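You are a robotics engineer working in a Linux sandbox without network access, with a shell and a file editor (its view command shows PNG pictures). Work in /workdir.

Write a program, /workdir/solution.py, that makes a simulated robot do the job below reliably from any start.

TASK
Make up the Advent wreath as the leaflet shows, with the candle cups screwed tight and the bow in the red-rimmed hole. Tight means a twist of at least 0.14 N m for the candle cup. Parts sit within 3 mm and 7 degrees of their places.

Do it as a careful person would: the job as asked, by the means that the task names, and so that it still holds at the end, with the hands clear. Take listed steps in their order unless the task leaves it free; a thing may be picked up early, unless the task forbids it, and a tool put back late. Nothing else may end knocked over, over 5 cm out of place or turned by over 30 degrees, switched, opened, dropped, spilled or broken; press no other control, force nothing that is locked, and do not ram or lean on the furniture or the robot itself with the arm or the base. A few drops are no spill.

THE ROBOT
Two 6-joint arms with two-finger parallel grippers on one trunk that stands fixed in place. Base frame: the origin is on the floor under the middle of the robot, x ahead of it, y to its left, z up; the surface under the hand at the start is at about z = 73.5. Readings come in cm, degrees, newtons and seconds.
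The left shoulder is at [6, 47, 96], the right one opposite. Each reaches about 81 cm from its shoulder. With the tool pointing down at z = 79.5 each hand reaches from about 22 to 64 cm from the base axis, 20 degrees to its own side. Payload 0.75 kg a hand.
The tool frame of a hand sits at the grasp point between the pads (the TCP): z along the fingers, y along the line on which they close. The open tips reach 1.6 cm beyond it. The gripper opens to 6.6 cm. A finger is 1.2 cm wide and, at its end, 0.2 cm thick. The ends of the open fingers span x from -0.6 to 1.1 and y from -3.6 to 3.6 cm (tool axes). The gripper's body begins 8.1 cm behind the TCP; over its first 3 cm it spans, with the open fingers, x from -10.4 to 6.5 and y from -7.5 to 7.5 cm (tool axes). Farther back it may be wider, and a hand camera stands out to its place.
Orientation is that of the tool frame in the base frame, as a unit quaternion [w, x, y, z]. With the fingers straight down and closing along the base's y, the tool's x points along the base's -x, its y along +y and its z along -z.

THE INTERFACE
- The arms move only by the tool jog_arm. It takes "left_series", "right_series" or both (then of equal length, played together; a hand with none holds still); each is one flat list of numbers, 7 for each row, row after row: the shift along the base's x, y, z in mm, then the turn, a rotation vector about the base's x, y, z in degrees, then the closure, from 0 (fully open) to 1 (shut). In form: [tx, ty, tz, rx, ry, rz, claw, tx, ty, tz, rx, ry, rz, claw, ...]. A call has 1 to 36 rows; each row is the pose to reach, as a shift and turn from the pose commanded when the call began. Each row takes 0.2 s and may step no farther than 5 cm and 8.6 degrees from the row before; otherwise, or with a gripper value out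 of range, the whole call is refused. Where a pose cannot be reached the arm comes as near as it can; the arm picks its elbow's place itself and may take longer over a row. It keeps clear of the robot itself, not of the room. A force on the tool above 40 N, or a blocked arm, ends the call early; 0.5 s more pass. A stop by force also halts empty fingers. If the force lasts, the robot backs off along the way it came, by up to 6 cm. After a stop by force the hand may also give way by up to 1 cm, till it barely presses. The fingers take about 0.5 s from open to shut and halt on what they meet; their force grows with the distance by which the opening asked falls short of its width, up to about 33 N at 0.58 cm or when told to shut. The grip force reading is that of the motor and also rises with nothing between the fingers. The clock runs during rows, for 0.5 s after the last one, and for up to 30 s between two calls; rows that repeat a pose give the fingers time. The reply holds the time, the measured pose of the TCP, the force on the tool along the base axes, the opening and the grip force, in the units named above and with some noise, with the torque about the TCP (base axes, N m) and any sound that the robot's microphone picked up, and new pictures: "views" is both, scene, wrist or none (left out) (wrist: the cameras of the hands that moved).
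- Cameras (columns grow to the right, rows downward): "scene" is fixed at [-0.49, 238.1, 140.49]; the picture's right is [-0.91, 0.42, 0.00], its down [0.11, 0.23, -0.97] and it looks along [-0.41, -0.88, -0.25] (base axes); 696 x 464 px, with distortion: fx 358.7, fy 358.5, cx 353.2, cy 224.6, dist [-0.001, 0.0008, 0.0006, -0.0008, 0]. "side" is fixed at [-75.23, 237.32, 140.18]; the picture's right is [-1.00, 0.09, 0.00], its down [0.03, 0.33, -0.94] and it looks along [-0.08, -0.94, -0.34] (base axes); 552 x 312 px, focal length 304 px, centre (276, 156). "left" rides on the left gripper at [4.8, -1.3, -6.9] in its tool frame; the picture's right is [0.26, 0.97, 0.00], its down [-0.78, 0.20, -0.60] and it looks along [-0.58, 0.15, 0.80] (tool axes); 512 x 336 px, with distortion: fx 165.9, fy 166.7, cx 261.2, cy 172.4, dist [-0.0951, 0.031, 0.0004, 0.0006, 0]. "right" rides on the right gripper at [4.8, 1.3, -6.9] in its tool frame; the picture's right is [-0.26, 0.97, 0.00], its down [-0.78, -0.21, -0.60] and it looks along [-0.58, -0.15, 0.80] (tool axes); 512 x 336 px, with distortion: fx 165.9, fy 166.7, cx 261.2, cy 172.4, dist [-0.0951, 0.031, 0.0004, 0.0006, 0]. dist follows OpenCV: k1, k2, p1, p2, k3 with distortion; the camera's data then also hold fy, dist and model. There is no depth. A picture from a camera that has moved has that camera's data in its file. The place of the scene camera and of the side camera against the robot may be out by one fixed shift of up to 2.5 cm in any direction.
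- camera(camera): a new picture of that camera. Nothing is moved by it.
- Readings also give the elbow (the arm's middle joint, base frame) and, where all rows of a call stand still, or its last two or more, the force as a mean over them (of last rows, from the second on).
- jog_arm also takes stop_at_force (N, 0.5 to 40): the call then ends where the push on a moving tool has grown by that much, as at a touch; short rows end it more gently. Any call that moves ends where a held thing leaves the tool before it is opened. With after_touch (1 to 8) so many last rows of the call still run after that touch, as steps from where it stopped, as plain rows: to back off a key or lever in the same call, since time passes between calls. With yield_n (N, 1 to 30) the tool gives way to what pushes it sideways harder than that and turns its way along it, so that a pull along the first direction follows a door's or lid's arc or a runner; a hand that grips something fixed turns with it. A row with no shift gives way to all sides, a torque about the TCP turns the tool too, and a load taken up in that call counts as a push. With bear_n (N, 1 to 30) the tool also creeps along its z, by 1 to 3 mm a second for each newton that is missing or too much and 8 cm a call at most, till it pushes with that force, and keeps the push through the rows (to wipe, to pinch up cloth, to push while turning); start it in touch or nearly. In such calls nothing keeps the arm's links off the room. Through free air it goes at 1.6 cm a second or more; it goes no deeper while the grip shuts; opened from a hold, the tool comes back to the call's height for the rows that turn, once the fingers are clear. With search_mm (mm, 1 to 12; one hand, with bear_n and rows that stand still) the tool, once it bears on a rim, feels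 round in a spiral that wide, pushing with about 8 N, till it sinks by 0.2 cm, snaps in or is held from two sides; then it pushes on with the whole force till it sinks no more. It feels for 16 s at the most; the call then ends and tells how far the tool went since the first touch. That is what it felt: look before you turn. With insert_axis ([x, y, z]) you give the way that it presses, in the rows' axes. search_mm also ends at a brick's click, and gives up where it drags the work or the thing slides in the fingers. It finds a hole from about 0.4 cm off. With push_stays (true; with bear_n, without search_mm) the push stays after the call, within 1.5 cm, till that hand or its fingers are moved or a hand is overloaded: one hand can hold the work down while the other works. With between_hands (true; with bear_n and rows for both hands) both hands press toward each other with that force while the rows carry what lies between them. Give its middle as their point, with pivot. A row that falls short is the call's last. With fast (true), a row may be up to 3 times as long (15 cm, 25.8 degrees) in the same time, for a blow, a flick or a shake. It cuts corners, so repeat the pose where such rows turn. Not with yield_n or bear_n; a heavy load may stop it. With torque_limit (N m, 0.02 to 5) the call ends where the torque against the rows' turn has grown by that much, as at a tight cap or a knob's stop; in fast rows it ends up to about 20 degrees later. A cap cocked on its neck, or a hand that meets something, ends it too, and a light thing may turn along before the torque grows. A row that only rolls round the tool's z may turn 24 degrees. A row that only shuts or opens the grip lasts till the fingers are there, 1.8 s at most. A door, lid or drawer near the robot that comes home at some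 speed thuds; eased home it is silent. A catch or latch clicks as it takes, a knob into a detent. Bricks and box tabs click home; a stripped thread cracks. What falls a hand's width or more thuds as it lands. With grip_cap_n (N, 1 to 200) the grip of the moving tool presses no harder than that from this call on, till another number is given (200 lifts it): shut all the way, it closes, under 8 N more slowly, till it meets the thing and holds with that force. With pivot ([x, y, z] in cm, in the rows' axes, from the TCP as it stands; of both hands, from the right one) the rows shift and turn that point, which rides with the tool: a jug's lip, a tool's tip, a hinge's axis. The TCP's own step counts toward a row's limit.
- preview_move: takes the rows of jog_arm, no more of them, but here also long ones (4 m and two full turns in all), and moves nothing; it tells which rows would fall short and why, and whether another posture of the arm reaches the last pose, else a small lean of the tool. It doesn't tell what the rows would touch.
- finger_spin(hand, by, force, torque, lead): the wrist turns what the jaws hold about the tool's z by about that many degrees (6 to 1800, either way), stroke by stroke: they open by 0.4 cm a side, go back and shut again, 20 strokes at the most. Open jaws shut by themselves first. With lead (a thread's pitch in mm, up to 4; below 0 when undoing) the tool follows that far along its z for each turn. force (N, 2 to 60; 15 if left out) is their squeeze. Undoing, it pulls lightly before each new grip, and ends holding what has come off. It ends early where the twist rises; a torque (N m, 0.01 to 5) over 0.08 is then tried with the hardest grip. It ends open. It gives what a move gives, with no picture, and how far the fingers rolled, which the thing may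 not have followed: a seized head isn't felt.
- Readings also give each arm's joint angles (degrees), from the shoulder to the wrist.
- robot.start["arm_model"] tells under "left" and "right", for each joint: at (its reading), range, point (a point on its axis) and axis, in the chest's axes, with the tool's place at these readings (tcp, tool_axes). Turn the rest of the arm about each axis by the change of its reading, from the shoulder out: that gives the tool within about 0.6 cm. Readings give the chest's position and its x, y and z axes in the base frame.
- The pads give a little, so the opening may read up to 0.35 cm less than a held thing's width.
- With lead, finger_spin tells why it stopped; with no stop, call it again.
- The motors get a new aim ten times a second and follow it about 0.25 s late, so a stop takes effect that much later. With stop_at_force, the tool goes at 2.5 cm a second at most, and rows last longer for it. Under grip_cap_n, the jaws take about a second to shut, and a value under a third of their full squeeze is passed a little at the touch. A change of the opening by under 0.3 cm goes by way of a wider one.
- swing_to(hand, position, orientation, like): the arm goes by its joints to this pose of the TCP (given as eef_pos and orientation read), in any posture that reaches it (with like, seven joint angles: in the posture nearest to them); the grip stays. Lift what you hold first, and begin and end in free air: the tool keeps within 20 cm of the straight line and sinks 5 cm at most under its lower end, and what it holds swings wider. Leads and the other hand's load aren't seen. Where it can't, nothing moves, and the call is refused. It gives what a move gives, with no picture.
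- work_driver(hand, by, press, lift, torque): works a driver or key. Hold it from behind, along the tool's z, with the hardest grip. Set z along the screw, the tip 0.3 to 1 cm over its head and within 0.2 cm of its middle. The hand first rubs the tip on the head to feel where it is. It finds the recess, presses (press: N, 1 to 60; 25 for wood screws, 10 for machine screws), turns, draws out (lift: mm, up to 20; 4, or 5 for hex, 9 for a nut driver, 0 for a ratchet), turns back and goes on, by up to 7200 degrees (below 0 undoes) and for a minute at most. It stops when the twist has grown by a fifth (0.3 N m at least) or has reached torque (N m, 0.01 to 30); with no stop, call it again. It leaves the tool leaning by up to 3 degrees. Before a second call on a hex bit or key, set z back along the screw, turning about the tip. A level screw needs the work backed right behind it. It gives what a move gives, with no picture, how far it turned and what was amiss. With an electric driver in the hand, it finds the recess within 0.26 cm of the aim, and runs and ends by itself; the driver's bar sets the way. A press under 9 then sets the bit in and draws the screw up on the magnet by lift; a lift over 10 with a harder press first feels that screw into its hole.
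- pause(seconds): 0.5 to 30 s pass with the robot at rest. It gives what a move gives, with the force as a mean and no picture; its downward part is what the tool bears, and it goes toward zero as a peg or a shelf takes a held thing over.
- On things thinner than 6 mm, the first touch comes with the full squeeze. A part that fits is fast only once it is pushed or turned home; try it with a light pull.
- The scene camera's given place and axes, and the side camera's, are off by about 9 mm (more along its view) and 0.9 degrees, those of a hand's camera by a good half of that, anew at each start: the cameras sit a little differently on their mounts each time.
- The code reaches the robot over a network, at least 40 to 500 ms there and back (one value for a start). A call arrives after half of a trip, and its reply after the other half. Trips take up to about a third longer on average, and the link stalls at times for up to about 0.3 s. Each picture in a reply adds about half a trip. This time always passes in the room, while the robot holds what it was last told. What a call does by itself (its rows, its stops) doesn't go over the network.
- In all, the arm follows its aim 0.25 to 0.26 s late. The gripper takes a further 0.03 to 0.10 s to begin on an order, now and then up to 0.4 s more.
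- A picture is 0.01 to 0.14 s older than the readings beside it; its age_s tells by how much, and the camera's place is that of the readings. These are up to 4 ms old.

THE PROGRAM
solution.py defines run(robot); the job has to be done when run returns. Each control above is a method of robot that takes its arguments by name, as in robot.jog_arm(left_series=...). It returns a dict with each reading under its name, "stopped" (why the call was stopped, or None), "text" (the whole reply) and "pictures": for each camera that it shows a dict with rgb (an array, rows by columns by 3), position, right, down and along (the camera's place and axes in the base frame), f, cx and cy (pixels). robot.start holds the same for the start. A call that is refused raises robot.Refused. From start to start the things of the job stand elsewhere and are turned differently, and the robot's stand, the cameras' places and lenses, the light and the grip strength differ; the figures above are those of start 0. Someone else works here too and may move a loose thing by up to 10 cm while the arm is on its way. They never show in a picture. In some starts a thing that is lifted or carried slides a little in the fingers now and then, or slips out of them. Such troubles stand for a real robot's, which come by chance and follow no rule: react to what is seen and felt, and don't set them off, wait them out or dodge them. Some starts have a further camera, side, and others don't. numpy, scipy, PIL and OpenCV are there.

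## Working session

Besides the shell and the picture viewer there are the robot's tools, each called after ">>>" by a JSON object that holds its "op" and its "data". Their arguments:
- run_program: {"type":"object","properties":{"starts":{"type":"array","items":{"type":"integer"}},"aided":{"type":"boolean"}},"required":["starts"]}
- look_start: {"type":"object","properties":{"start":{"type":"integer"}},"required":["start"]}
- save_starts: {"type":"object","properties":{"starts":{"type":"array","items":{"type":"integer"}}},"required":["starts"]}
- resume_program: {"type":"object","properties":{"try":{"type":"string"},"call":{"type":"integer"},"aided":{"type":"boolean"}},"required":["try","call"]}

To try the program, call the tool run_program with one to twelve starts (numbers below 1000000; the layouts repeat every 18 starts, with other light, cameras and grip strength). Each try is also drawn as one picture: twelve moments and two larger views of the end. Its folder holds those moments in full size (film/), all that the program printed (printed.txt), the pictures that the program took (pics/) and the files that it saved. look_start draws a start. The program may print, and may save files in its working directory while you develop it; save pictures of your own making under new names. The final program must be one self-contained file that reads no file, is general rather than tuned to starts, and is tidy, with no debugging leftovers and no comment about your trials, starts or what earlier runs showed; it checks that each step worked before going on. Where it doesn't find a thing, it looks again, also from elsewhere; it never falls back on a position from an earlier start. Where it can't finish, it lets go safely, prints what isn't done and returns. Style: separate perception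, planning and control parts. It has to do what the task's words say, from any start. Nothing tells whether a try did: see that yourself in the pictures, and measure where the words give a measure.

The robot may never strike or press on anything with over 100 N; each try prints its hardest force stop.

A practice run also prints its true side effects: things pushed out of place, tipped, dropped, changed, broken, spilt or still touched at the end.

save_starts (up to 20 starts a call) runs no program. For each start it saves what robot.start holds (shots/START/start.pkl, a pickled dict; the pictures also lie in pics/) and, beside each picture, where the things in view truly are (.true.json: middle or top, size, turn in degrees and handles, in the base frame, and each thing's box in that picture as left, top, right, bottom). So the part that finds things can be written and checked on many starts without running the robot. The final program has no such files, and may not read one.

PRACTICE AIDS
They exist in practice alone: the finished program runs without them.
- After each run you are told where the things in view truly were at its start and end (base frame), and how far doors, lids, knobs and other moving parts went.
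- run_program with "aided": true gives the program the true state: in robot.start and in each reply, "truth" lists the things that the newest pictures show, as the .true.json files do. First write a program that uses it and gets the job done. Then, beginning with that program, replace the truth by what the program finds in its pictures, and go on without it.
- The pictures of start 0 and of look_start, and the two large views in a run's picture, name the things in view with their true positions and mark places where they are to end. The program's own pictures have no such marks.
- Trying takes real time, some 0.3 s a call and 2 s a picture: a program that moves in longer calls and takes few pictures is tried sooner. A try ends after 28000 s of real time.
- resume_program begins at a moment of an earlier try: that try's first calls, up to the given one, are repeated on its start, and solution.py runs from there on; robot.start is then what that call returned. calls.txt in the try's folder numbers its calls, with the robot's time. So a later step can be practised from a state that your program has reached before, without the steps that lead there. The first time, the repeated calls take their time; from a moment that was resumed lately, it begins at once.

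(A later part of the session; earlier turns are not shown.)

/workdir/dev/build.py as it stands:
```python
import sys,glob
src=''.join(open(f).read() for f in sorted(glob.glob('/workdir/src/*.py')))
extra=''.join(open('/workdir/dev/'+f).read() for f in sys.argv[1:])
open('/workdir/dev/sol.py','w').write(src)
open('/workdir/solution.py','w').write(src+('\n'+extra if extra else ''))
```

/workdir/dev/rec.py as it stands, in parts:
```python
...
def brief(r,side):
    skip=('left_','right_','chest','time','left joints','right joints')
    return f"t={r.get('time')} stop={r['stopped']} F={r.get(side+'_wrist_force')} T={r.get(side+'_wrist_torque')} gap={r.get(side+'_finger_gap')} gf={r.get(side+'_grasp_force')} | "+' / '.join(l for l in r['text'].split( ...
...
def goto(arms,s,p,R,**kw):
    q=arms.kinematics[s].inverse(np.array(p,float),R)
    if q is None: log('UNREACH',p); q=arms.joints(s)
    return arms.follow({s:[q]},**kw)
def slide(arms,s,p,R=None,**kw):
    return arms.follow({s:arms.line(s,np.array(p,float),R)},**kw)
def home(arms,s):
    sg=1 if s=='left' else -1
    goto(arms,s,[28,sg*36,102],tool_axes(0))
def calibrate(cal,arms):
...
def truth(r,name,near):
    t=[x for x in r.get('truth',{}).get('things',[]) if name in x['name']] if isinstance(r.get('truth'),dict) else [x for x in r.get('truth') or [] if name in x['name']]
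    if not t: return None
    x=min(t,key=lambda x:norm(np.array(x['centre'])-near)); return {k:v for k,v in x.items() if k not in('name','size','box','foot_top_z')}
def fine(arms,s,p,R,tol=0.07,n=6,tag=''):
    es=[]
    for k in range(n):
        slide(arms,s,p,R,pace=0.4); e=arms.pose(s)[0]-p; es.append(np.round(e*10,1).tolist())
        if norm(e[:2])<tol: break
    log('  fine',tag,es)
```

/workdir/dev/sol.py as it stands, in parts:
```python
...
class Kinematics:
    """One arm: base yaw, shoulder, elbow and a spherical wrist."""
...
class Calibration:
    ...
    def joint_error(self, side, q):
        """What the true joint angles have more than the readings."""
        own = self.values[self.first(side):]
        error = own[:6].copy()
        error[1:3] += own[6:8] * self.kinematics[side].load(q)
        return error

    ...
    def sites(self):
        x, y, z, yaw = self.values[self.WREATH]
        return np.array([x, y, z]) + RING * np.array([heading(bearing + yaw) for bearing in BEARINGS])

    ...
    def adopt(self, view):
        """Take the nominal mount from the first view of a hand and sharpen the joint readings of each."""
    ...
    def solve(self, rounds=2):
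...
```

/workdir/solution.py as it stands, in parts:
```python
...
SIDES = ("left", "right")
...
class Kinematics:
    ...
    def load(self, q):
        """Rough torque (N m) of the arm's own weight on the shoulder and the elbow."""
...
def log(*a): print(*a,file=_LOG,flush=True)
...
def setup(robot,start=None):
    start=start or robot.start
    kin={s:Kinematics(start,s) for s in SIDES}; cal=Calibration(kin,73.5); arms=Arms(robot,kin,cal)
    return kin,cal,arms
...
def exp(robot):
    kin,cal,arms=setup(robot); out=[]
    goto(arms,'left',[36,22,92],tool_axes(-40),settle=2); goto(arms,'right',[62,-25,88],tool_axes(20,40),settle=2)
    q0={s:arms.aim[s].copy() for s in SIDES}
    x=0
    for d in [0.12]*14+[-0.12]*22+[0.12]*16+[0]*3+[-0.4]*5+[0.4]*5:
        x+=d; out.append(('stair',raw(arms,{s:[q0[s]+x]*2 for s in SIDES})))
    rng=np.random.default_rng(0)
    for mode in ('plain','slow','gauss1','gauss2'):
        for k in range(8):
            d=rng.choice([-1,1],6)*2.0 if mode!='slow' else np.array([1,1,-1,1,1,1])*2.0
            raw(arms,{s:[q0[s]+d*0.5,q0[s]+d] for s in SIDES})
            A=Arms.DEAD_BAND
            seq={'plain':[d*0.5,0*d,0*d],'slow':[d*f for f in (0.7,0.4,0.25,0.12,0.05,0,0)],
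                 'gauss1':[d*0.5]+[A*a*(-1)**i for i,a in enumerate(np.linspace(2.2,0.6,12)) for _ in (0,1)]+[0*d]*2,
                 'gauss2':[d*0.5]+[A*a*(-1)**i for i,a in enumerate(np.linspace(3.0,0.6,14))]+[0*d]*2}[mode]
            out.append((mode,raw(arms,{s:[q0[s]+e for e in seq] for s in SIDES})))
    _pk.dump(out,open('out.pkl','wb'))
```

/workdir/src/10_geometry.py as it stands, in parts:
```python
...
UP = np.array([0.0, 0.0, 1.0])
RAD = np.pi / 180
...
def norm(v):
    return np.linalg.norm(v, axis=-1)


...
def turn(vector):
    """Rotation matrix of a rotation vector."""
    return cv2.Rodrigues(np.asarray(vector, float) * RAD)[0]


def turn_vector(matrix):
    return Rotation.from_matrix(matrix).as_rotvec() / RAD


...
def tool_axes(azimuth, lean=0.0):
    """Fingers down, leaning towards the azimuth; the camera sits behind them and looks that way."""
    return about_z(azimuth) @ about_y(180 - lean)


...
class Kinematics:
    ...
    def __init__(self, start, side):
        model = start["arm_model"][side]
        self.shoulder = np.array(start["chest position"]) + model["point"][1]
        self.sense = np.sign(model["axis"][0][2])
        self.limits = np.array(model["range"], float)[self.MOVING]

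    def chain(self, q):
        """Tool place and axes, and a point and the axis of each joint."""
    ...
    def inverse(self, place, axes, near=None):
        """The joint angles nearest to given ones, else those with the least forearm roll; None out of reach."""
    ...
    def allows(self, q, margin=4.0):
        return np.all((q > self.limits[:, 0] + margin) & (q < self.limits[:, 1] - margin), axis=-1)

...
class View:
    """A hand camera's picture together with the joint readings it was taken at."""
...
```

```bash
cd /workdir/dev; cat > fake.py <<'E'
import pickle
class Fake:
    class Refused(Exception): pass
    def __init__(s,run):
        s.L=pickle.load(open(f'/workdir/runs/{run}/log.pkl','rb')); s.start=s.L[0][2]; s.i=0
    def __getattr__(s,n):
        def g(**kw):
            s.i+=1
            if s.i>=len(s.L): raise EOFError
            assert s.L[s.i][0]==n,(s.i,n,s.L[s.i][0])
            return s.L[s.i][2]
        return g
E
mkdir -p /tmp/w; cd /tmp/w; python3 - <<'E'
import sys; sys.path.insert(0,'/workdir/dev')
from fake import Fake
src=open('/workdir/runs/010_start0/solution.py').read().replace("kin,cal,arms=setup(robot); out=[]","kin,cal,arms=setup(robot)")
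out=[]; exec(src)
try: exp(Fake('010_start0'))
except EOFError: pass
for s in SIDES:
    A=np.array([o[s] for m,o in out if m=='stair'])
    print(s,A[0,:6])
    for a in A[::1] if s=='left' else A[::2]: print(round(a[0]-A[0,0],2),a[6:12]-A[0,:6],a[12:15])
    for m in ('plain','slow','gauss1'):
        B=np.array([o[s] for mm,o in out if mm==m]); e=B[:,6:12]-B[:,:6]; print(m,'mean',e.mean(0),'sd',e.std(0),'pos sd mm',B[:,18:].std(0)*10)
E
```

```text
left [ 39.63   9.95 103.04   0.73  66.36  -0.43]
0.0 [-0.59  0.13 -0.25  0.35  0.04 -0.67] [ 7.2 -5.6  0.3]
0.12 [-0.58  0.13 -0.22  0.45  0.16 -0.67] [ 6.2 -3.4  1.5]
0.24 [-0.56  0.09 -0.11  0.66  0.44 -0.67] [ 4.  -2.4 -0.9]
0.36 [-0.47  0.12  0.29  0.75  0.33 -0.67] [ 4.2 -2.   0.8]
0.48 [-0.44  0.06  0.36  1.07  0.74 -0.67] [ 2.3 -0.6 -0.3]
0.6 [-0.25  0.08  0.39  1.06  0.75 -0.57] [ 4.7 -2.3  1.3]
0.72 [-0.22  0.11  0.49  1.28  0.83 -0.57] [ 4.2 -2.1 -0.1]
0.84 [ 0.14  0.11  0.75  1.36  0.91 -0.17] [ 2.  -2.   0.2]
0.96 [0.23 0.08 0.77 1.35 1.13 0.03] [ 1.7 -0.3  2.2]
1.08 [0.26 0.09 0.85 1.67 1.31 0.03] [-0.7  0.8  1.7]
1.2 [0.29 0.25 0.97 1.68 1.45 0.13] [ 1.7 -0.3  3.1]
1.32 [0.47 0.27 1.18 1.67 1.54 0.33] [0.2 0.6 2.2]
1.44 [0.76 0.35 1.46 1.67 1.44 0.53] [ 2.7 -1.   2.6]
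1.56 [0.76 0.57 1.49 1.97 1.75 0.53] [-0.9  2.2  1.8]
1.44 [0.76 0.59 1.52 1.77 1.69 0.63] [2.1 0.1 0.9]
1.32 [0.77 0.59 1.52 1.77 1.79 0.73] [0.3 0.3 0. ]
1.2 [0.76 0.61 1.49 1.77 1.63 0.73] [-3.2  2.4 -1.9]
1.08 [0.78 0.61 1.48 1.68 1.22 0.63] [ 1.6 -1.9 -0.8]
0.96 [0.69 0.59 1.49 1.68 1.24 0.63] [-3.4  1.8 -3.2]
0.84 [ 0.42  0.57  1.47  1.65  1.23 -0.17] [-3.6  1.5 -2.8]
0.72 [ 0.33  0.54  1.25  1.55  0.93 -0.17] [-1.7  0.  -2.5]
0.6 [ 0.21  0.59  1.05  1.39  0.81 -0.27] [ 1.2 -2.  -3.3]
0.48 [ 0.16  0.57  1.03  1.37  0.91 -0.27] [-1.4 -0.1 -3.9]
0.36 [-0.14  0.52  0.85  1.27  0.85 -0.47] [ 0.4 -1.3 -3.9]
0.24 [-0.14  0.35  0.79  1.07  0.46 -0.47] [ 0.2 -1.2 -3.5]
0.12 [-0.21  0.35  0.63  0.98  0.52 -0.47] [-0.2 -0.9 -4. ]
0.0 [-0.37 -0.05  0.57  0.76  0.14 -1.07] [ 1.3 -1.8 -2.9]
-0.12 [-0.56 -0.03  0.54  0.76  0.22 -1.27] [-1.8  0.1 -4.5]
-0.24 [-0.75 -0.06  0.35  0.77  0.13 -1.37] [-0.3  0.5 -4.5]
-0.36 [-0.76 -0.17  0.15  0.26 -0.26 -1.37] [ 2.  -2.7 -3.4]
-0.48 [-0.91 -0.21  0.1   0.24 -0.26 -1.47] [-1.7 -0.3 -4.1]
-0.6 [-0.93 -0.24 -0.32  0.17 -0.15 -1.47] [ 0.6 -2.3 -3.4]
-0.72 [-1.04 -0.23 -0.54  0.07 -0.17 -1.57] [ 0.3 -1.4 -4.1]
-0.84 [-1.08 -0.49 -0.55 -0.15 -0.6  -1.57] [ 1.2 -1.9 -3.6]
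-0.96 [-1.3  -0.54 -0.53 -0.11 -0.66 -1.77] [ 1.7 -1.1 -4.9]
-1.08 [-1.46 -0.81 -0.61 -0.24 -0.86 -1.87] [ 1.3 -1.  -3.8]
-0.96 [-1.46 -0.82 -0.63 -0.24 -0.87 -1.87] [-0.1 -0.8 -1.9]
-0.84 [-1.47 -0.84 -0.66 -0.25 -0.58 -1.87] [-2.   1.4 -2.7]
-0.72 [-1.47 -0.84 -0.69 -0.24 -0.6  -1.87] [ 1.8 -1.  -2. ]
-0.6 [-1.47 -0.86 -0.66 -0.14 -0.57 -1.87] [ 2.5 -1.1  0.3]
-0.48 [-1.44 -0.85 -0.67  0.07 -0.08 -1.87] [ 1.3 -0.1 -0.5]
-0.36 [-1.28 -0.82 -0.64  0.05 -0.17 -1.77] [ 3.  -1.8  1.2]
-0.24 [-1.21 -0.82 -0.55  0.28 -0.18 -1.77] [1.5 0.5 1.3]
-0.12 [-0.9  -0.83 -0.42  0.29  0.44 -1.37] [-2.4  3.4  0.8]
0.0 [-0.9  -0.71 -0.44  0.54  0.42 -1.37] [0.7 0.8 2.1]
0.12 [-0.8  -0.73  0.07  0.54  0.03 -1.37] [ 3.3 -1.9  1.7]
0.24 [-0.75 -0.67  0.12  0.86  0.29 -0.97] [0.6 0.6 2.4]
0.36 [-0.42 -0.47  0.13  0.88  0.53 -0.67] [-0.4  1.7  2. ]
0.48 [-0.19 -0.33  0.34  0.89  0.82 -0.47] [-0.5  1.6  1.8]
0.6 [-0.13 -0.26  0.45  1.17  0.74 -0.37] [ 1.8 -0.6  2. ]
0.72 [-0.05 -0.15  0.55  1.16  1.03 -0.27] [-0.8  1.5  1. ]
0.84 [ 0.13 -0.18  0.85  1.15  0.85 -0.07] [ 1.4 -0.4  3.6]
0.84 [ 0.13 -0.16  0.88  1.15  0.86 -0.07] [ 1.4 -0.2  3.9]
0.84 [ 0.13 -0.16  0.89  1.15  0.86 -0.07] [2.3 0.2 2.9]
0.84 [ 0.14 -0.16  0.93  1.16  0.82 -0.07] [ 1.8 -0.4  3. ]
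0.44 [ 0.14 -0.16  0.95  1.16  0.74 -0.17] [-6.3  3.2 -1.1]
0.04 [-0.32 -0.1   0.45  0.68  0.41 -0.57] [-0.1 -0.6 -1.5]
-0.36 [-0.75 -0.12  0.15  0.46  0.02 -0.97] [-2.   0.6 -3.8]
-0.76 [-1.15 -0.22 -0.28  0.17 -0.4  -1.77] [-0.7 -0.7 -4.9]
-1.16 [-1.61 -0.83 -0.52 -0.22 -0.96 -2.07] [-0.5 -0.5 -4.8]
-0.76 [-1.65 -0.86 -0.54 -0.14 -0.66 -2.07] [ 1.2 -0.5 -2.6]
-0.36 [-1.2  -0.82 -0.54 -0.01 -0.37 -1.67] [ 4.2 -2.7  1.5]
0.04 [-0.91 -0.84 -0.1   0.48  0.06 -1.17] [ 1.8 -0.7  2.2]
0.44 [-0.44 -0.53  0.43  0.87  0.61 -0.77] [-0.4  0.7  3. ]
0.84 [-0.08 -0.03  0.77  1.35  1.03 -0.47] [-0.6  1.7  1.3]
plain mean [-0.59 -0.24 -0.06  0.55  0.28 -0.94] sd [0.26 0.61 0.48 0.18 0.25 0.31] pos sd mm [2.85 1.92 5.76]
slow mean [-0.29  0.38 -0.48  0.72  0.52 -0.75] sd [0.12 0.06 0.08 0.15 0.11 0.12] pos sd mm [0.4  0.48 0.27]
gauss1 mean [-0.57 -0.29  0.17  0.62  0.11 -0.99] sd [0.08 0.05 0.14 0.08 0.12 0.11] pos sd mm [0.62 0.7  0.63]
right [21.69 31.3  86.05 -1.25 20.61  2.37]
0.0 [-0.3   0.51  0.99  0.25 -0.09 -0.67] [-8.7 -4.   0.8]
0.24 [-0.31  0.8   0.94  1.05  0.39 -0.77] [-3.7 -2.5  1.5]
0.48 [-0.01  1.04  0.93  0.45  0.08  0.23] [ 0.8 -1.1  2. ]
0.72 [0.1  1.32 0.94 1.35 0.68 0.03] [-2.6 -1.5  2.3]
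0.96 [0.31 1.32 1.16 1.35 0.79 0.33] [2.2 0.  4. ]
1.2 [0.6  1.57 1.67 1.35 0.61 0.83] [ 1.3 -0.9  3.7]
1.44 [0.71 1.93 1.73 2.15 1.08 0.73] [ 0.  -0.9  2.4]
1.44 [0.8  2.21 1.76 2.25 1.49 0.43] [-0.2 -0.9  1.7]
1.2 [0.84 2.22 1.75 1.95 1.39 0.33] [-0.7 -1.   0.4]
0.96 [0.84 2.21 1.73 1.56 0.78 0.53] [-1.8 -1.5 -0.8]
0.72 [0.83 2.2  1.62 1.05 0.57 0.23] [ 0.8  0.3 -3. ]
0.48 [0.66 2.19 1.13 0.66 0.78 0.33] [-0.5 -0.1 -2.8]
0.24 [0.32 2.18 0.93 0.45 0.48 0.03] [-2.9 -0.3 -4.5]
0.0 [ 0.1   2.01  0.93  0.85 -0.22 -0.87] [ 4.2  1.9 -4.6]
-0.24 [-0.14  1.91  0.83  0.46 -0.42 -0.77] [ 1.2  0.1 -4.8]
-0.48 [-0.42  1.78  0.42  0.05 -0.62 -1.07] [ 0.8  0.1 -4. ]
-0.72 [-0.75  1.48  0.16 -0.04 -0.8  -1.57] [ 2.4  0.  -3.7]
-0.96 [-1.05  1.19 -0.03  0.06 -0.8  -2.17] [ 0.3 -0.1 -4.6]
-0.96 [-1.05  1.02 -0.23 -0.74 -0.9  -1.37] [ 1.4  0.5 -4. ]
-0.72 [-1.05  0.98 -0.26  0.16 -0.71 -1.67] [ 2.5  1.5 -2.7]
-0.48 [-1.03  0.94 -0.24 -0.34 -0.81 -0.97] [ 3.5  0.4 -0.8]
-0.24 [-0.9   0.91 -0.09  0.45 -0.53 -1.27] [6.2 2.2 0.1]
0.0 [-0.66  0.91  0.33  0.75 -0.52 -0.77] [4.8 1.4 1.2]
0.24 [-0.29  0.93  0.66  0.35 -0.41 -0.07] [ 2.7 -0.2  3.1]
0.48 [-0.04  1.03  0.72  0.16  0.17  0.63] [-0.9 -1.4  3. ]
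0.72 [ 0.11  1.29  0.75  1.65  0.6  -0.27] [0.7 0.3 2.3]
0.84 [0.26 1.36 1.05 1.06 0.4  0.43] [ 2.3 -0.1  3.8]
0.84 [0.36 1.39 1.12 0.86 0.37 0.63] [ 2.1 -0.6  2.2]
0.04 [ 0.19  1.42  0.83  0.95  0.08 -0.77] [-1.   1.  -2.6]
-0.76 [-0.54  1.41  0.17 -0.44 -0.6  -1.07] [-1.2 -0.1 -4.6]
-0.76 [-1.08  1.04 -0.13 -0.55 -1.2  -1.07] [ 4.2  2.8 -3.5]
0.04 [-0.7   0.99  0.33  1.65 -0.42 -1.57] [3.4 0.4 1.3]
0.84 [0.43 1.28 1.25 1.45 0.4  0.13] [0.4 0.  2.8]
plain mean [-0.26  1.34  0.42  0.65 -0.08 -0.75] sd [0.21 0.8  0.63 0.25 0.2  0.33] pos sd mm [ 3.83  2.41 11.59]
slow mean [ 0.1   2.24 -0.07  0.75  0.07 -0.71] sd [0.08 0.08 0.17 0.37 0.17 0.33] pos sd mm [0.36 0.83 0.48]
gauss1 mean [-0.21  1.41  0.46  0.61 -0.14 -0.8 ] sd [0.1  0.11 0.16 0.29 0.14 0.37] pos sd mm [0.9  0.97 1.81]
```

```bash
cd /workdir/dev; python3 - <<'E'
from rep import *
L=pickle.load(open('/workdir/runs/010_start0/log.pkl','rb')); st=L[0][2]
for s,q in (('left',[39.63,9.95,103.04,0.73,66.36,-0.43]),('right',[21.69,31.3,86.05,-1.25,20.61,2.37])): print(Kinematics(st,s).load(np.array(q)))
# start: commanded orientation is straight down; sag seen at the start of all 18
for k in range(18):
    st=pickle.load(open(f'/workdir/shots/{k}/start.pkl','rb')); print(k,st['left_eef_pos'],st['left_orientation'],st['right_eef_pos'],st['chest position'],Kinematics(st,'left').shoulder)
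E
```

```text
[5.21 3.06]
[7.36 3.35]
0 [34.01, 9.44, 103.51] [-0.008, 0.002, 1.0, 0.009] [36.11, -21.02, 100.58] [-0.0, -0.01, 96.01] [ 6.   46.99 96.01]
1 [35.01, 22.92, 106.42] [-0.008, 0.002, 1.0, 0.007] [34.13, -8.69, 101.72] [-0.01, -0.02, 96.0] [ 5.99 46.98 96.  ]
2 [27.88, 7.81, 105.34] [-0.006, 0.002, 1.0, 0.01] [27.02, -10.21, 105.66] [0.01, -0.01, 95.99] [ 6.01 46.99 95.99]
3 [33.07, 12.47, 100.64] [-0.006, 0.003, 1.0, 0.009] [30.58, -17.79, 108.34] [0.01, 0.0, 96.01] [ 6.01 47.   96.01]
4 [35.08, 22.82, 103.24] [-0.007, 0.001, 1.0, 0.006] [33.89, -9.59, 101.57] [-0.0, 0.01, 96.01] [ 6.   47.01 96.01]
5 [26.27, 12.32, 107.12] [-0.005, 0.002, 1.0, 0.009] [27.03, -10.21, 105.82] [0.0, -0.02, 95.99] [ 6.   46.98 95.99]
6 [33.9, 9.79, 100.17] [-0.007, 0.003, 1.0, 0.01] [36.29, -20.6, 99.41] [0.02, -0.01, 95.99] [ 6.02 46.99 95.99]
7 [32.45, 14.05, 101.61] [-0.007, 0.002, 1.0, 0.009] [32.35, -14.22, 106.02] [0.0, 0.01, 95.99] [ 6.   47.01 95.99]
8 [32.52, 13.95, 100.39] [-0.007, 0.002, 1.0, 0.009] [36.31, -20.56, 100.44] [0.01, 0.01, 95.99] [ 6.01 47.01 95.99]
9 [32.32, 14.36, 99.46] [-0.007, 0.002, 1.0, 0.009] [32.56, -13.68, 100.25] [0.0, -0.01, 96.0] [ 6.   46.99 96.  ]
10 [36.66, 20.07, 103.25] [-0.008, 0.002, 1.0, 0.007] [36.49, -20.27, 100.01] [-0.0, 0.0, 96.0] [ 6. 47. 96.]
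11 [27.64, 8.6, 108.39] [-0.005, 0.002, 1.0, 0.01] [36.57, -20.13, 102.64] [0.0, -0.01, 96.01] [ 6.   46.99 96.01]
12 [33.13, 12.23, 101.97] [-0.007, 0.002, 1.0, 0.009] [27.64, -8.38, 104.21] [-0.01, -0.0, 96.0] [ 5.99 47.   96.  ]
13 [33.82, 10.38, 104.27] [-0.007, 0.002, 1.0, 0.009] [37.79, -17.69, 99.77] [-0.01, 0.01, 96.0] [ 5.99 47.01 96.  ]
14 [33.2, 12.19, 102.41] [-0.007, 0.002, 1.0, 0.009] [38.85, -21.15, 102.04] [0.01, 0.01, 95.99] [ 6.01 47.01 95.99]
15 [33.59, 10.96, 101.01] [-0.007, 0.003, 1.0, 0.01] [30.14, -18.49, 108.2] [0.01, -0.01, 96.01] [ 6.01 46.99 96.01]
16 [34.6, 6.78, 98.78] [-0.006, 0.002, 1.0, 0.01] [41.96, -40.97, 101.27] [0.0, 0.0, 96.0] [ 6. 47. 96.]
17 [33.25, 11.94, 100.85] [-0.007, 0.001, 1.0, 0.008] [35.25, -22.5, 104.47] [0.01, -0.01, 96.0] [ 6.01 46.99 96.  ]
```

```bash
cd /workdir && sed -i 's/self.shoulder = np.array(start\["chest position"\]) + model\["point"\]\[1\]/self.shoulder = np.round(np.add(start["chest position"], model["point"][1]), 1)/' src/10_geometry.py && cat > src/60_control.py <<'E'


# ======================================================================
# Control: moving the arms in true coordinates
# ======================================================================

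OPEN = 6.6


class Arms:
    """Turns true joint paths into rows, allowing for zero errors, sag and the joints' dead band."""

    SAG = np.array([0.17, 0.15])
    DEAD_BAND = np.array([0.27, 0.12, 0.38, 0.12, 0.12, 0.25])
    LOADED_BAND = 0.085
    ROWS = 24

    def __init__(self, robot, kinematics, calibration):
        self.robot, self.kinematics, self.calibration = robot, kinematics, calibration
        self.reply = robot.start
        self.aim = {side: self.reading(side) - self.sag(side, self.reading(side)) for side in SIDES}
        self.claw = dict.fromkeys(SIDES, 0.0)

    def reading(self, side):
        """Joint readings, sharpened by the finer reading of the tool's place."""
        q = np.array(self.reply[side + "_joint angles"], float)[Kinematics.MOVING]
        place, _, pivots, spins = self.kinematics[side].chain(q)
        jacobian = np.cross(spins, place - pivots).T * RAD
        miss = np.array(self.reply[side + "_eef_pos"]) - place
        return q + jacobian.T @ np.linalg.solve(jacobian @ jacobian.T + 0.1 * np.eye(3), miss)

    def joints(self, side):
        q = self.reading(side)
        return q + self.calibration.joint_error(side, q)

    def pose(self, side):
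        return self.kinematics[side].forward(self.joints(side))

    def gap(self, side):
        return self.reply[side + "_finger_gap"]

    def force(self, side):
        return np.array(self.reply[side + "_wrist_force"])

    def sag(self, side, q):
        return np.r_[0, self.SAG * self.kinematics[side].load(q), 0, 0, 0]

    def dead_band(self, side, q):
        return self.DEAD_BAND + np.r_[0, self.LOADED_BAND * abs(self.kinematics[side].load(q)[0]), 0, 0, 0, 0]

    def resync(self, side):
        """Bring the idea of the commanded joints within the dead band of where the arm rests."""
        q = self.reading(side)
        rest, room = q - self.sag(side, q), self.dead_band(side, q) + 0.1
        self.aim[side] = np.clip(self.aim[side], rest - room, rest + room)

    def views(self, reply=None):
        pictures = (reply or self.reply)["pictures"]
        return {side: self.calibration.adopt(View(pictures[side], side, self.reading(side), self.gap(side)))
                for side in SIDES if side in pictures}

    def look(self, side):
        return self.views(self.robot.camera(camera=side))[side]

    def commands(self, side, path):
        """Commanded joints that bring the true joints along a path."""
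        q = self.reading(side)
        play = self.aim[side] - q + self.sag(side, q)
        commands = []
        for true in path:
            wanted = true - self.calibration.joint_error(side, true)
            step = wanted - q
            share = np.clip(np.abs(step) / 0.08, 0, 1)
            play = play + share * (np.sign(step) * self.dead_band(side, wanted) - play)
            q = wanted
            commands.append(q - self.sag(side, q) + play)
        return commands

    def subdivide(self, side, commands, pace):
        """Add commands in between so that no row is longer than the pace allows."""
        forward = self.kinematics[side].forward
        dense, previous = [], self.aim[side]
        for q in commands:
            fine = np.linspace(previous, q, 2 + int(np.abs(q - previous).max() / 2))
            poses = [forward(point) for point in fine]
            cost = np.cumsum([0] + [max(norm(b[0] - a[0]) / 4.5, norm(turn_vector(b[1] @ a[1].T)) / 7.8,
                                        np.abs(fine[1] - fine[0]).max() / 10) / pace
                                    for a, b in zip(poses, poses[1:])]) + 1e-6 * np.arange(len(fine))
            shares = np.interp(np.linspace(0, cost[-1], 1 + int(np.ceil(cost[-1])))[1:], cost,
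                               np.linspace(0, 1, len(fine)))
            dense += [previous + share * (q - previous) for share in shares]
            previous = q
        return dense

    def follow(self, side, path, pace=1.0, settle=1, picture=False, learn=0.7, **options):
        """Run a true joint path; in free air, learn from where it ends. Returns False if it was stopped."""
        forward = self.kinematics[side].forward
        commands = self.subdivide(side, self.commands(side, path), pace)
        commands += commands[-1:] * settle
        for first in range(0, len(commands), self.ROWS):
            chunk = commands[first:first + self.ROWS]
            origin, axes = forward(self.aim[side])
            series = [float(value) for place, turned in map(forward, chunk)
                      for value in (*(10 * (place - origin)), *turn_vector(turned @ axes.T), self.claw[side])]
            if picture and first + self.ROWS >= len(commands):
                options["views"] = "wrist"
            self.reply = self.robot.jog_arm(**{side + "_series": series}, **options)
            self.aim[side] = chunk[-1]
            if self.reply["stopped"]:
                self.resync(side)
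                return False
        self.aim[side] = self.aim[side] - learn * np.clip(path[-1] - self.joints(side), -1.5, 1.5)
        return True

    def line(self, side, place, axes=None, step=1.5):
        """True joint path along a straight line from the present pose, or None if it leaves the reach."""
        origin, start = self.pose(side)
        spin = np.zeros(3) if axes is None else turn_vector(axes @ start.T)
        count = int(np.ceil(max(norm(place - origin) / step, norm(spin) / 6, 1e-3)))
        path, previous = [], self.joints(side)
        for share in np.arange(1, count + 1) / count:
            previous = self.kinematics[side].inverse(origin + share * (place - origin), turn(share * spin) @ start,
                                                     previous)
            if previous is None:
                return None
            path.append(previous)
        return path

    def settle_on(self, side, place, axes, back=0.6 * UP, tolerance=0.06, tries=4, **options):
        """Come to a pose exactly, with a run-up that leaves every joint ready to go on the same way."""
        goal = self.kinematics[side].inverse(place, axes, self.joints(side))
        travel = goal - self.kinematics[side].inverse(place + back, axes, goal)
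        travel = np.copysign(np.maximum(np.abs(travel), 0.4), travel)
        for _ in range(tries):
            self.follow(side, [goal - share * travel for share in (1, 1, 0.6, 0.3, 0)], learn=0.85, **options)
            miss = self.pose(side)[0] - place
            if norm(miss[:2]) < tolerance and abs(miss[2]) < 2 * tolerance:
                break
        return miss

    def nudge(self, side, shift=(0, 0, 0), spin=(0, 0, 0), rows=1, hold=0, **options):
        """Plain rows from the commanded pose, for work in contact."""
        shift, spin = np.asarray(shift, float), np.asarray(spin, float)
        shares = np.minimum(np.arange(1, rows + hold + 1) / rows, 1)
        series = [float(value) for share in shares for value in (*(10 * share * shift), *(share * spin),
                                                                  self.claw[side])]
        place, axes = self.kinematics[side].forward(self.aim[side])
        aim = self.kinematics[side].inverse(place + shift, turn(spin) @ axes, self.aim[side])
        if aim is not None:
            self.aim[side] = aim
        self.reply = self.robot.jog_arm(**{side + "_series": series}, **options)
        if self.reply["stopped"] or "bear_n" in options:
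            self.resync(side)
        return self.reply

    def set_gap(self, side, gap, hold=1, **options):
        self.claw[side] = float(np.clip(1 - gap / OPEN, 0, 1))
        return self.nudge(side, hold=hold, **options)
E
cd dev; python3 - <<'E'
s=open('rec.py').read()
s=s.replace("arms.follow({s:[q]},**kw)","arms.follow(s,[q],**kw)").replace("arms.follow({s:arms.line(s,np.array(p,float),R)},**kw)","arms.follow(s,arms.line(s,np.array(p,float),R),**kw)")
s=s[:s.index('def fine(')]+'''def fine(arms,s,p,R,tag='',**kw):
    n=len(arms.robot.log); m=arms.settle_on(s,np.array(p,float),R,**kw); log('  fine',tag,len(arms.robot.log)-n,m*10)
'''
open('rec.py','w').write(s)
E
cat > e5.py <<'E'
def peck(arms,s,p,R,depth):
    n=len(arms.robot.log); m=arms.settle_on(s,p,R); n=len(arms.robot.log)-n
    arms.nudge(s,[0,0,-depth],rows=4,hold=1); e=arms.pose(s)[0]-p; F=arms.force(s)
    slide(arms,s,arms.pose(s)[0]+[0,0,depth+0.1],R,pace=0.3)
    return n,m,e,F
def grid(arms,s,t,R,name,depth=0.9,step=0.13,n=2):
    """t: TCP hover pose about 3 mm over contact"""
    ok=[]
    for iy in range(-n,n+1):
        row=[]
        for ix in range(-n,n+1):
            k,m,e,F=peck(arms,s,t+[ix*step,iy*step,0],R,depth); row.append(f'{k}:{e[0]*10:4.1f},{e[1]*10:4.1f},{e[2]*10:4.1f},F{F[2]:2.0f}')
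            ok.append((e[2],ix*step,iy*step))
        log(name,iy,' | '.join(row))
    ok=np.array(ok); best=ok[ok[:,0]<ok[:,0].min()+0.2]; log('in',len(best),best.mean(0))
    return t+[*best[:,1:].mean(0),0]
def exp(robot):
    kin,cal,arms=setup(robot); calibrate(cal,arms); c=cal.values[:3].copy(); S=cal.sites(); s='left'
    TS=S+np.array([41.1,-5,77.4])-c
    def st(tag,r,t=0): log(tag,len(robot.log)-1,arms.pose(s)[0]-t,brief(r,s))
    def pic(name,t):
        r=arms.nudge(s,hold=1,views='wrist'); b=truth(r,name,t); log('   pic',len(robot.log)-1,'tcp',arms.pose(s)[0],b); return b
    R=tool_axes(70); p=np.array([38,14.2,77.2]); arms.claw[s]=0.3
    goto(arms,s,p+[0,0,8],R); slide(arms,s,p+[0,0,1],R,pace=0.4); fine(arms,s,p,R,tag='cup'); pic('cup',p)
    st('grip',arms.set_gap(s,0,hold=3,grip_cap_n=25),p); pic('cup',p)
    slide(arms,s,p+[0,0,8],R); t=TS[1].copy()
    goto(arms,s,t+[0,0,7.5],R); fine(arms,s,t+[0,0,4.6],R); b=pic('cup',t)
    h=arms.pose(s)[0]+np.array([*t[:2],79.9+0.3])-b['centre']
    h=grid(arms,s,h,R,'cup'); fine(arms,s,h,R); pic('cup',t)
    for k in range(3):
        st('down',arms.nudge(s,[0,0,-0.45],rows=3,hold=1),h); pic('cup',t)
    # bow
    s='right'; R=tool_axes(0,0); R=tool_axes(140,30); p=np.array([29.2,-33.8,77.9]); arms.claw[s]=0
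    R=tool_axes(-100,30)
    goto(arms,'left',arms.pose('left')[0],arms.pose('left')[1],learn=0); arms.set_gap('left',5); slide(arms,'left',arms.pose('left')[0]+[0,0,8],picture=True); log(truth(arms.reply,'cup',t)); home(arms,'left')
    goto(arms,s,p+[0,0,10],R); slide(arms,s,p-R[:,2]*4,R,picture=True); fine(arms,s,p,R,tag='bow'); pic('bow',p)
    st('grip',arms.set_gap(s,0,hold=3,grip_cap_n=30),p); pic('bow',p)
    slide(arms,s,p+[0,0,8],R); t=TS[0].copy(); R=tool_axes(60,30)
    goto(arms,s,t+[0,0,8],R); fine(arms,s,t+[0,0,4.6],R); b=pic('bow',t)
    h=arms.pose(s)[0]+np.array([*t[:2],80.0+0.3])-b['centre']
    h=grid(arms,s,h,R,'bow',step=0.16); fine(arms,s,h,R); pic('bow',t)
    for k in range(7):
        r=arms.nudge(s,[0,0,-0.5],rows=3,hold=1); st('down',r,h); pic('bow',t)
        if r['right_wrist_force'][2]>13: break
    for k in range(4):
        r=arms.nudge(s,[0,0,0.5],rows=3,hold=1); st('up',r,h); pic('bow',t)
E
python3 build.py rec.py e5.py
```

```text
(no output)
```

>>> {"op": "run_program", "data": {"starts": [0], "aided": true}}

```text
start 0: the program ran to its end; ended at 590 s after 339 calls; force stops 0; side effects: adv bow0 is still touched; picture: runs/011_start0/film.png
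truly, at the start (base frame, cm): pink candle middle [53.6, 21.2, 81.2], turned -90.0 degrees; purple candle middle [53.6, 32.4, 81.2], turned -90.0 degrees; purple candle middle [53.6, 26.8, 81.2], turned -90.0 degrees; purple candle middle [53.6, 15.6, 81.2], turned -90.0 degrees; pine cone pick middle [29.9, -22.6, 75.9], turned -63.0 degrees; pine cone pick middle [59.0, -34.2, 75.9], turned 48.0 degrees; pine cone pick middle [36.3, -57.5, 75.0], turned 36.0 degrees; pine cone pick middle [37.9, -21.2, 75.9], turned 105.0 degrees; red bauble pick middle [63.8, -41.1, 75.6], turned 0.0 degrees; red bauble pick middle [47.2, -38.3, 75.6], turned -129.0 degrees; gold bauble pick middle [69.9, -34.8, 75.6], turned 13.0 degrees; gold bauble pick middle [37.1, -54.9, 75.3], turned 67.0 degrees; bow pick middle [29.2, -33.8, 77.0], turned 162.0 degrees; candle cup middle [40.5, 35.7, 76.0], turned -146.0 degrees; candle cup middle [37.5, 23.2, 76.0], turned -84.0 degrees; candle cup middle [38.0, 14.2, 76.0], turned 171.0 degrees
truly, at the end (base frame, cm): pink candle middle [53.6, 21.2, 81.2], turned -90.0 degrees; purple candle middle [53.6, 32.4, 81.2], turned -90.0 degrees; purple candle middle [53.6, 26.8, 81.2], turned -90.0 degrees; purple candle middle [53.6, 15.6, 81.2], turned -90.0 degrees; pine cone pick middle [59.0, -34.2, 75.9], turned 48.0 degrees; red bauble pick middle [63.8, -41.1, 75.6], turned 1.0 degrees; bow pick middle [29.0, -5.1, 79.4], turned -34.0 degrees; candle cup middle [40.5, 35.7, 76.0], turned -146.0 degrees; candle cup middle [37.5, 23.2, 76.0], turned -84.0 degrees; candle cup middle [32.3, 1.8, 79.2], turned 167.0 degrees; candle cup middle [48.3, 32.2, 76.0], turned -81.0 degrees; fir ring middle [41.1, -5.0, 76.3], turned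 -90.0 degrees; wreath project board middle [49.4, -5.0, 75.2], turned -90.0 degrees; leaflet middle [68.0, -5.0, 87.7], turned -90.0 degrees
```

```bash
cd /workdir; tail -n +15 runs/011_start0/dev.log | cut -c1-230
```

```text
cal [41.33 -4.98 77.58  0.08] [[-1.43 -0.48  0.21  2.99  0.33 -0.26  0.04  0.02  0.61 -0.2  -0.52 -0.31 -0.38  0.02]
 [-0.2  -0.34  0.1   1.08 -0.96  1.18  0.01  0.    0.21  0.38 -0.55 -0.27  0.3   0.05]] [np.float64(1.1), np.float64(0.6), np.float64(0.7), np.float64(0.2), np.float64(0.5), np.float64(1.2), np.float64(1.0), np.float64(0.8), np.fl
  fine cup 4 [0.51 0.38 0.5 ]
   pic 24 tcp [38.03 14.25 77.23] {'centre': [38.0, 14.2, 76.0], 'yaw': 171.0, 'tilt': 0}
grip 25 [-0.03 -0.02  0.01] t=63.4 stop=None F=[1.3, -0.4, 2.7] T=[-0.02, 0.07, -0.02] gap=3.66 gf=22.8 | 
   pic 26 tcp [37.96 14.19 77.2 ] {'centre': [37.9, 14.2, 76.0], 'yaw': 171.0, 'tilt': 0}
  fine  2 [-0.2   0.02 -0.41]
   pic 31 tcp [32.56  3.48 81.94] {'centre': [32.4, 3.5, 80.8], 'yaw': 171.0, 'tilt': 0}
cup -2 4: 0.2,-3.2,-4.1,F 5 | 3: 0.2,-0.4,-6.1,F 6 | 4:-1.3,-0.3,-6.2,F 6 | 4: 1.2,-1.8,-3.8,F 5 | 2: 0.6,-1.6,-3.8,F 7
cup -1 2: 1.2,-0.5,-6.4,F 5 | 2: 0.3,-0.6,-6.4,F 5 | 4:-0.1,-0.8,-6.8,F 5 | 4: 1.6,-1.8,-4.0,F 9 | 4: 0.4,-1.0,-4.1,F 6
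cup 0 4:-0.7,-1.0,-4.1,F10 | 4: 0.7,-0.1,-3.7,F 9 | 3:-0.7, 0.0,-3.8,F 8 | 4:-0.6,-1.0,-4.2,F 9 | 3: 0.3,-1.1,-3.8,F 8
cup 1 2: 0.5,-0.7,-3.7,F 8 | 4: 0.5,-0.7,-3.9,F 9 | 4: 0.5,-1.9,-4.1,F 8 | 4:-0.4,-1.2,-3.8,F10 | 4: 0.7,-0.3,-3.5,F 9
cup 2 4: 1.0,-1.9,-3.7,F 8 | 1: 0.4,-1.7,-3.7,F10 | 3: 0.8,-1.4,-3.7,F 9 | 3: 0.7,-2.1,-3.8,F 9 | 4: 1.5,-0.8,-3.5,F 8
in 5 [-0.64 -0.1  -0.18]
  fine  4 [-0.14 -1.79  0.31]
   pic 170 tcp [32.64  3.1  81.35] {'centre': [32.5, 3.1, 80.3], 'yaw': 171.0, 'tilt': 8}
down 171 [-0.   -0.25 -0.32] t=310.4 stop=None F=[0.7, -1.2, 2.5] T=[0.15, 0.02, -0.11] gap=3.66 gf=22.6 | 
   pic 172 tcp [32.64  3.04 80.99] {'centre': [32.5, 3.0, 79.9], 'yaw': 171.0, 'tilt': 8}
down 173 [-0.02 -0.27 -0.49] t=312.9 stop=None F=[1.0, -3.4, 6.7] T=[0.19, 0.04, -0.09] gap=3.66 gf=22.5 | 
   pic 174 tcp [32.63  2.99 80.84] {'centre': [32.5, 2.9, 79.8], 'yaw': 171.0, 'tilt': 10}
down 175 [-0.05 -0.43 -0.63] t=315.4 stop=None F=[-0.3, -0.2, 8.2] T=[0.2, 0.07, -0.09] gap=3.66 gf=22.9 | 
   pic 176 tcp [32.59  2.84 80.69] {'centre': [32.4, 2.7, 79.7], 'yaw': 171.0, 'tilt': 17}
{'centre': [32.3, 1.8, 79.2], 'yaw': 167.0, 'tilt': 52}
  fine bow 1 [-0.   -0.24 -0.95]
   pic 184 tcp [ 29.22 -33.81  77.81] {'centre': [29.2, -33.8, 77.0], 'yaw': 162.0, 'tilt': 0}
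grip 185 [ 0.07  0.06 -0.11] t=333.9 stop=None F=[-1.0, -1.6, 1.7] T=[-0.07, 0.05, -0.12] gap=5.13 gf=32.8 | 
   pic 186 tcp [ 29.28 -33.73  77.79] {'centre': [29.0, -33.6, 77.0], 'yaw': 163.0, 'tilt': 1}
  fine  4 [-0.6   0.93 -1.33]
   pic 193 tcp [29.01 -4.94 81.84] {'centre': [28.6, -4.9, 81.2], 'yaw': -37.0, 'tilt': 1}
bow -2 4: 1.4, 0.8,-2.4,F12 | 2: 0.5, 2.6,-3.5,F 8 | 4: 2.2, 1.8,-3.2,F12 | 2: 1.3, 1.7,-3.4,F10 | 2: 0.8, 1.9,-4.3,F12
bow -1 4:-0.3, 0.7,-4.7,F11 | 4: 0.6, 1.0,-5.3,F11 | 2: 0.1, 1.1,-5.3,F 5 | 4: 0.8,-0.1,-5.4,F 8 | 4: 0.6, 0.7,-5.8,F 8
bow 0 1:-0.0, 0.6,-5.8,F 7 | 3: 0.3, 0.8,-5.9,F 8 | 3:-0.2, 0.4,-5.9,F 7 | 4: 1.2,-0.3,-5.9,F 7 | 4:-0.4, 1.1,-6.1,F 6
bow 1 3: 0.2, 0.6,-6.2,F 8 | 3: 0.1, 0.4,-6.4,F 7 | 4:-0.4, 0.5,-6.6,F 9 | 3:-0.0, 0.2,-6.5,F 8 | 2:-0.6, 0.6,-6.6,F 7
bow 2 2:-0.1, 0.0,-6.4,F 6 | 3: 0.1, 0.4,-6.9,F 7 | 3:-0.2,-0.4,-7.2,F 7 | 2: 0.2,-0.2,-7.5,F 6 | 4: 0.3, 0.3,-7.4,F 6
in 16 [-0.64  0.02  0.14]
  fine  1 [ 0.35 -0.14  0.01]
   pic 321 tcp [29.55 -4.95 80.9 ] {'centre': [29.1, -5.0, 80.5], 'yaw': -36.0, 'tilt': 22}
down 322 [ 0.02 -0.02 -0.45] t=568.8 stop=None F=[1.0, 0.0, 3.7] T=[-0.14, 0.02, 0.04] gap=5.07 gf=29.7 | 
   pic 323 tcp [29.54 -4.94 80.45] {'centre': [29.1, -5.0, 80.1], 'yaw': -36.0, 'tilt': 22}
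down 324 [ 0.02  0.04 -0.74] t=571.2 stop=None F=[0.5, -2.3, 7.1] T=[-0.26, 0.18, -0.02] gap=5.07 gf=30.7 | 
   pic 325 tcp [29.56 -4.84 80.2 ] {'centre': [29.1, -4.9, 79.8], 'yaw': -36.0, 'tilt': 22}
down 326 [ 0.11  0.23 -0.85] t=573.7 stop=None F=[-1.4, -4.1, 11.1] T=[-0.26, 0.13, 0.0] gap=5.03 gf=30.6 | 
   pic 327 tcp [29.66 -4.64 80.07] {'centre': [29.2, -4.7, 79.8], 'yaw': -35.0, 'tilt': 25}
down 328 [ 0.22  0.44 -1.03] t=576.2 stop=None F=[-0.8, -5.7, 13.0] T=[-0.22, 0.12, 0.0] gap=5.03 gf=30.8 | 
   pic 329 tcp [29.75 -4.45 79.9 ] {'centre': [29.3, -4.5, 79.7], 'yaw': -35.0, 'tilt': 30}
down 330 [ 0.3   0.68 -1.25] t=578.6 stop=None F=[-1.2, -4.0, 13.4] T=[-0.25, 0.16, 0.01] gap=5.05 gf=30.1 | 
   pic 331 tcp [29.84 -4.23 79.66] {'centre': [29.4, -4.3, 79.5], 'yaw': -34.0, 'tilt': 37}
up 332 [ 0.27  0.63 -1.32] t=581.1 stop=None F=[0.6, 1.4, 5.8] T=[0.12, -0.08, -0.01] gap=5.05 gf=29.4 | 
   pic 333 tcp [29.78 -4.31 79.6 ] {'centre': [29.4, -4.3, 79.5], 'yaw': -34.0, 'tilt': 39}
up 334 [ 0.15  0.45 -1.35] t=583.5 stop=None F=[2.9, 5.9, 1.4] T=[0.13, -0.1, 0.07] gap=5.05 gf=30.7 | 
   pic 335 tcp [29.66 -4.49 79.57] {'centre': [29.3, -4.6, 79.5], 'yaw': -34.0, 'tilt': 40}
up 336 [-0.    0.18 -1.4 ] t=586.0 stop=None F=[2.8, 7.2, -1.8] T=[0.06, -0.06, -0.02] gap=5.05 gf=30.9 | 
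   pic 337 tcp [29.51 -4.76 79.53] {'centre': [29.1, -4.8, 79.4], 'yaw': -34.0, 'tilt': 41}
up 338 [-0.16 -0.07 -1.42] t=588.4 stop=None F=[3.8, 7.2, -5.0] T=[0.09, -0.03, 0.01] gap=5.05 gf=30.3 | 
   pic 339 tcp [29.36 -4.99 79.52] {'centre': [29.0, -5.1, 79.4], 'yaw': -34.0, 'tilt': 41}
```

```bash
cd /tmp/w; python3 - <<'E'
import sys; sys.path.insert(0,'/workdir/dev')
from fake import Fake
src=open('/workdir/runs/011_start0/solution.py').read().replace("            miss = self.pose(side)[0] - place\n","            miss = self.pose(side)[0] - place; M.append((side,_,miss*10,self.joints(side)-goal,travel))\n")
M=[]; exec(src)
f=Fake('011_start0'); f.log=[]
try: exp(f)
except EOFError: pass
print(M[10][4],M[-10][4])
for m in M[6:36]+M[-50:-30]: print(m[0][0],m[1],m[2],m[3])
E
```

```text
[ 0.4   0.55  0.4   0.4  -0.78  0.4 ] [ 0.4   0.84  0.4  -0.4  -0.94  0.4 ]
l 0 [0.63 1.46 0.07] [-0.22 -0.09  0.16  0.2   0.06 -0.38]
l 1 [-1.1  -0.57 -0.45] [ 0.22  0.17 -0.23 -0.22  0.28  0.22]
l 2 [-0.61 -0.43 -0.21] [ 0.05  0.08 -0.1   0.09  0.1   0.02]
l 3 [ 0.8  -1.87  2.03] [-0.07 -0.11 -0.23  0.29 -0.12 -0.08]
l 0 [-1.4   1.5  -0.79] [ 0.05 -0.13  0.42 -0.01 -0.03  0.34]
l 1 [ 1.69 -1.32  2.99] [ 0.06 -0.24 -0.17 -0.41 -0.12 -0.16]
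l 2 [-0.28  0.14 -0.31] [ 0.02 -0.04  0.13  0.01 -0.12  0.24]
l 0 [ 0.63 -0.45  1.01] [-0.03 -0.04 -0.13 -0.02  0.05 -0.23]
l 1 [-0.34  0.7  -0.16] [ 0.07 -0.01  0.06 -0.22  0.13  0.37]
l 2 [ 1.42 -1.04  1.1 ] [-0.18  0.01 -0.26  0.3  -0.05 -0.43]
l 3 [-0.64  0.62 -0.79] [ 0.1   0.    0.17 -0.21 -0.03  0.37]
l 0 [ 0.02 -0.99  1.59] [ 0.05 -0.28  0.2   0.   -0.37 -0.31]
l 1 [-1.22 -0.19 -0.73] [ 0.2   0.1  -0.03 -0.21  0.11  0.29]
l 2 [-1.01  2.02 -3.07] [-0.09  0.19  0.29  0.19  0.03 -0.01]
l 3 [ 1.31 -0.55  2.05] [ 0.02 -0.26  0.06 -0.31 -0.24 -0.21]
l 0 [ 0.14 -0.75  1.15] [ 0.11 -0.11 -0.03 -0.22 -0.07  0.31]
l 1 [ 0.08  0.58 -0.52] [ 0.   -0.02  0.14 -0.12 -0.09  0.11]
l 0 [ 1.47 -1.69  1.89] [-0.   -0.19 -0.03 -0.12 -0.44  0.29]
l 1 [ 0.27  0.52 -0.84] [-0.12  0.11 -0.03  0.18  0.06 -0.21]
l 0 [ 0.47 -0.37  1.23] [-0.06 -0.21  0.14  0.09 -0.24 -0.08]
l 1 [-0.08  0.33 -0.6 ] [ 0.06  0.2  -0.25 -0.2   0.36  0.22]
l 0 [-0.29  1.02 -0.91] [ 0.08 -0.14  0.46 -0.31 -0.37  0.24]
l 1 [-0.53 -1.1   0.73] [ 0.08  0.08 -0.3   0.1   0.25  0.04]
l 2 [ 0.47  1.14 -0.58] [-0.07 -0.03  0.17 -0.12 -0.06  0.14]
l 3 [-0.8   0.75 -0.89] [ 0.04  0.07  0.05 -0.02  0.16 -0.26]
l 0 [-1.47 -0.98 -0.38] [ 0.17  0.03  0.02  0.08 -0.07  0.07]
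l 1 [1.4  0.06 1.95] [-0.1  -0.39  0.33 -0.11 -0.46 -0.03]
l 2 [-0.26  0.5  -1.29] [-0.08  0.3  -0.3   0.2   0.43 -0.03]
l 3 [ 1.49 -0.85  1.05] [ 0.01 -0.17  0.11 -0.3  -0.48  0.37]
l 0 [-0.28  0.09  1.69] [ 0.02 -0.31  0.24 -0.01 -0.1  -0.11]
r 3 [ 1.57 -0.76  0.82] [-0.35 -0.18  0.41  1.65 -0.82 -1.77]
r 0 [0.66 2.1  1.24] [ 0.02  0.04 -0.19  0.42 -0.3  -0.47]
r 1 [ 1.12 -1.11  0.37] [-0.11 -0.12  0.2  -0.88 -0.21  0.83]
r 2 [-0.39 -0.55  0.24] [-0.   -0.13  0.23  0.12 -0.19  0.23]
r 3 [0.52 0.41 0.95] [-0.07 -0.03 -0.29  0.52  0.49 -0.57]
r 0 [-0.45  0.23  0.1 ] [ 0.04 -0.02  0.02  0.23 -0.02 -0.36]
r 0 [ 0.97  0.81 -0.12] [ 0.01  0.13 -0.07 -0.92 -0.33  1.06]
r 1 [-0.46 -0.7   0.44] [-0.05 -0.14  0.03  0.78  0.32 -0.74]
r 2 [0.4  0.06 0.12] [ 0.01  0.03 -0.13 -0.53  0.19  0.76]
r 0 [0.18 1.43 0.78] [-0.    0.03 -0.16  0.74 -0.1  -0.83]
r 1 [ 0.73 -0.22  0.82] [-0.19 -0.15  0.25  1.14 -0.5  -1.13]
r 2 [-0.43  0.02  0.03] [ 0.12 -0.01 -0.05 -0.85  0.2   0.97]
r 0 [1.56 0.05 0.75] [-0.15 -0.04 -0.01 -0.19 -0.21  0.47]
r 1 [-0.82  0.54  0.29] [ 0.1  -0.06  0.14  0.21 -0.28 -0.03]
r 2 [-0.22  1.12 -0.06] [ 0.12  0.14 -0.32 -0.38  0.33  0.47]
r 3 [ 1.15 -0.51  0.34] [-0.3  -0.03 -0.06  1.81  0.11 -2.03]
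r 0 [0.03 0.18 1.44] [ 0.08 -0.21  0.08 -0.81 -0.05  0.76]
r 1 [ 0.58 -0.61 -0.5 ] [-0.1   0.03  0.1   0.09 -0.18 -0.04]
r 2 [ 0.74 -0.66 -0.49] [-0.23  0.06 -0.05  1.29  0.13 -1.34]
r 3 [-0.46  0.66  0.88] [ 0.12 -0.1   0.02 -0.4  -0.08  0.26]
```

```bash
cd /workdir
python3 - <<'E'
import cv2,numpy as np
ims=[cv2.resize(cv2.rotate(cv2.imread(f'/workdir/shots/{k}/pics/000_right.png'),cv2.ROTATE_180)[60:],None,fx=0.72,fy=0.72,interpolation=cv2.INTER_AREA) for k in range(1,17)]
cv2.imwrite('/workdir/view/s.png',np.vstack([np.hstack(ims[i:i+4]) for i in range(0,16,4)]))
E
```

```text
(no output)
```

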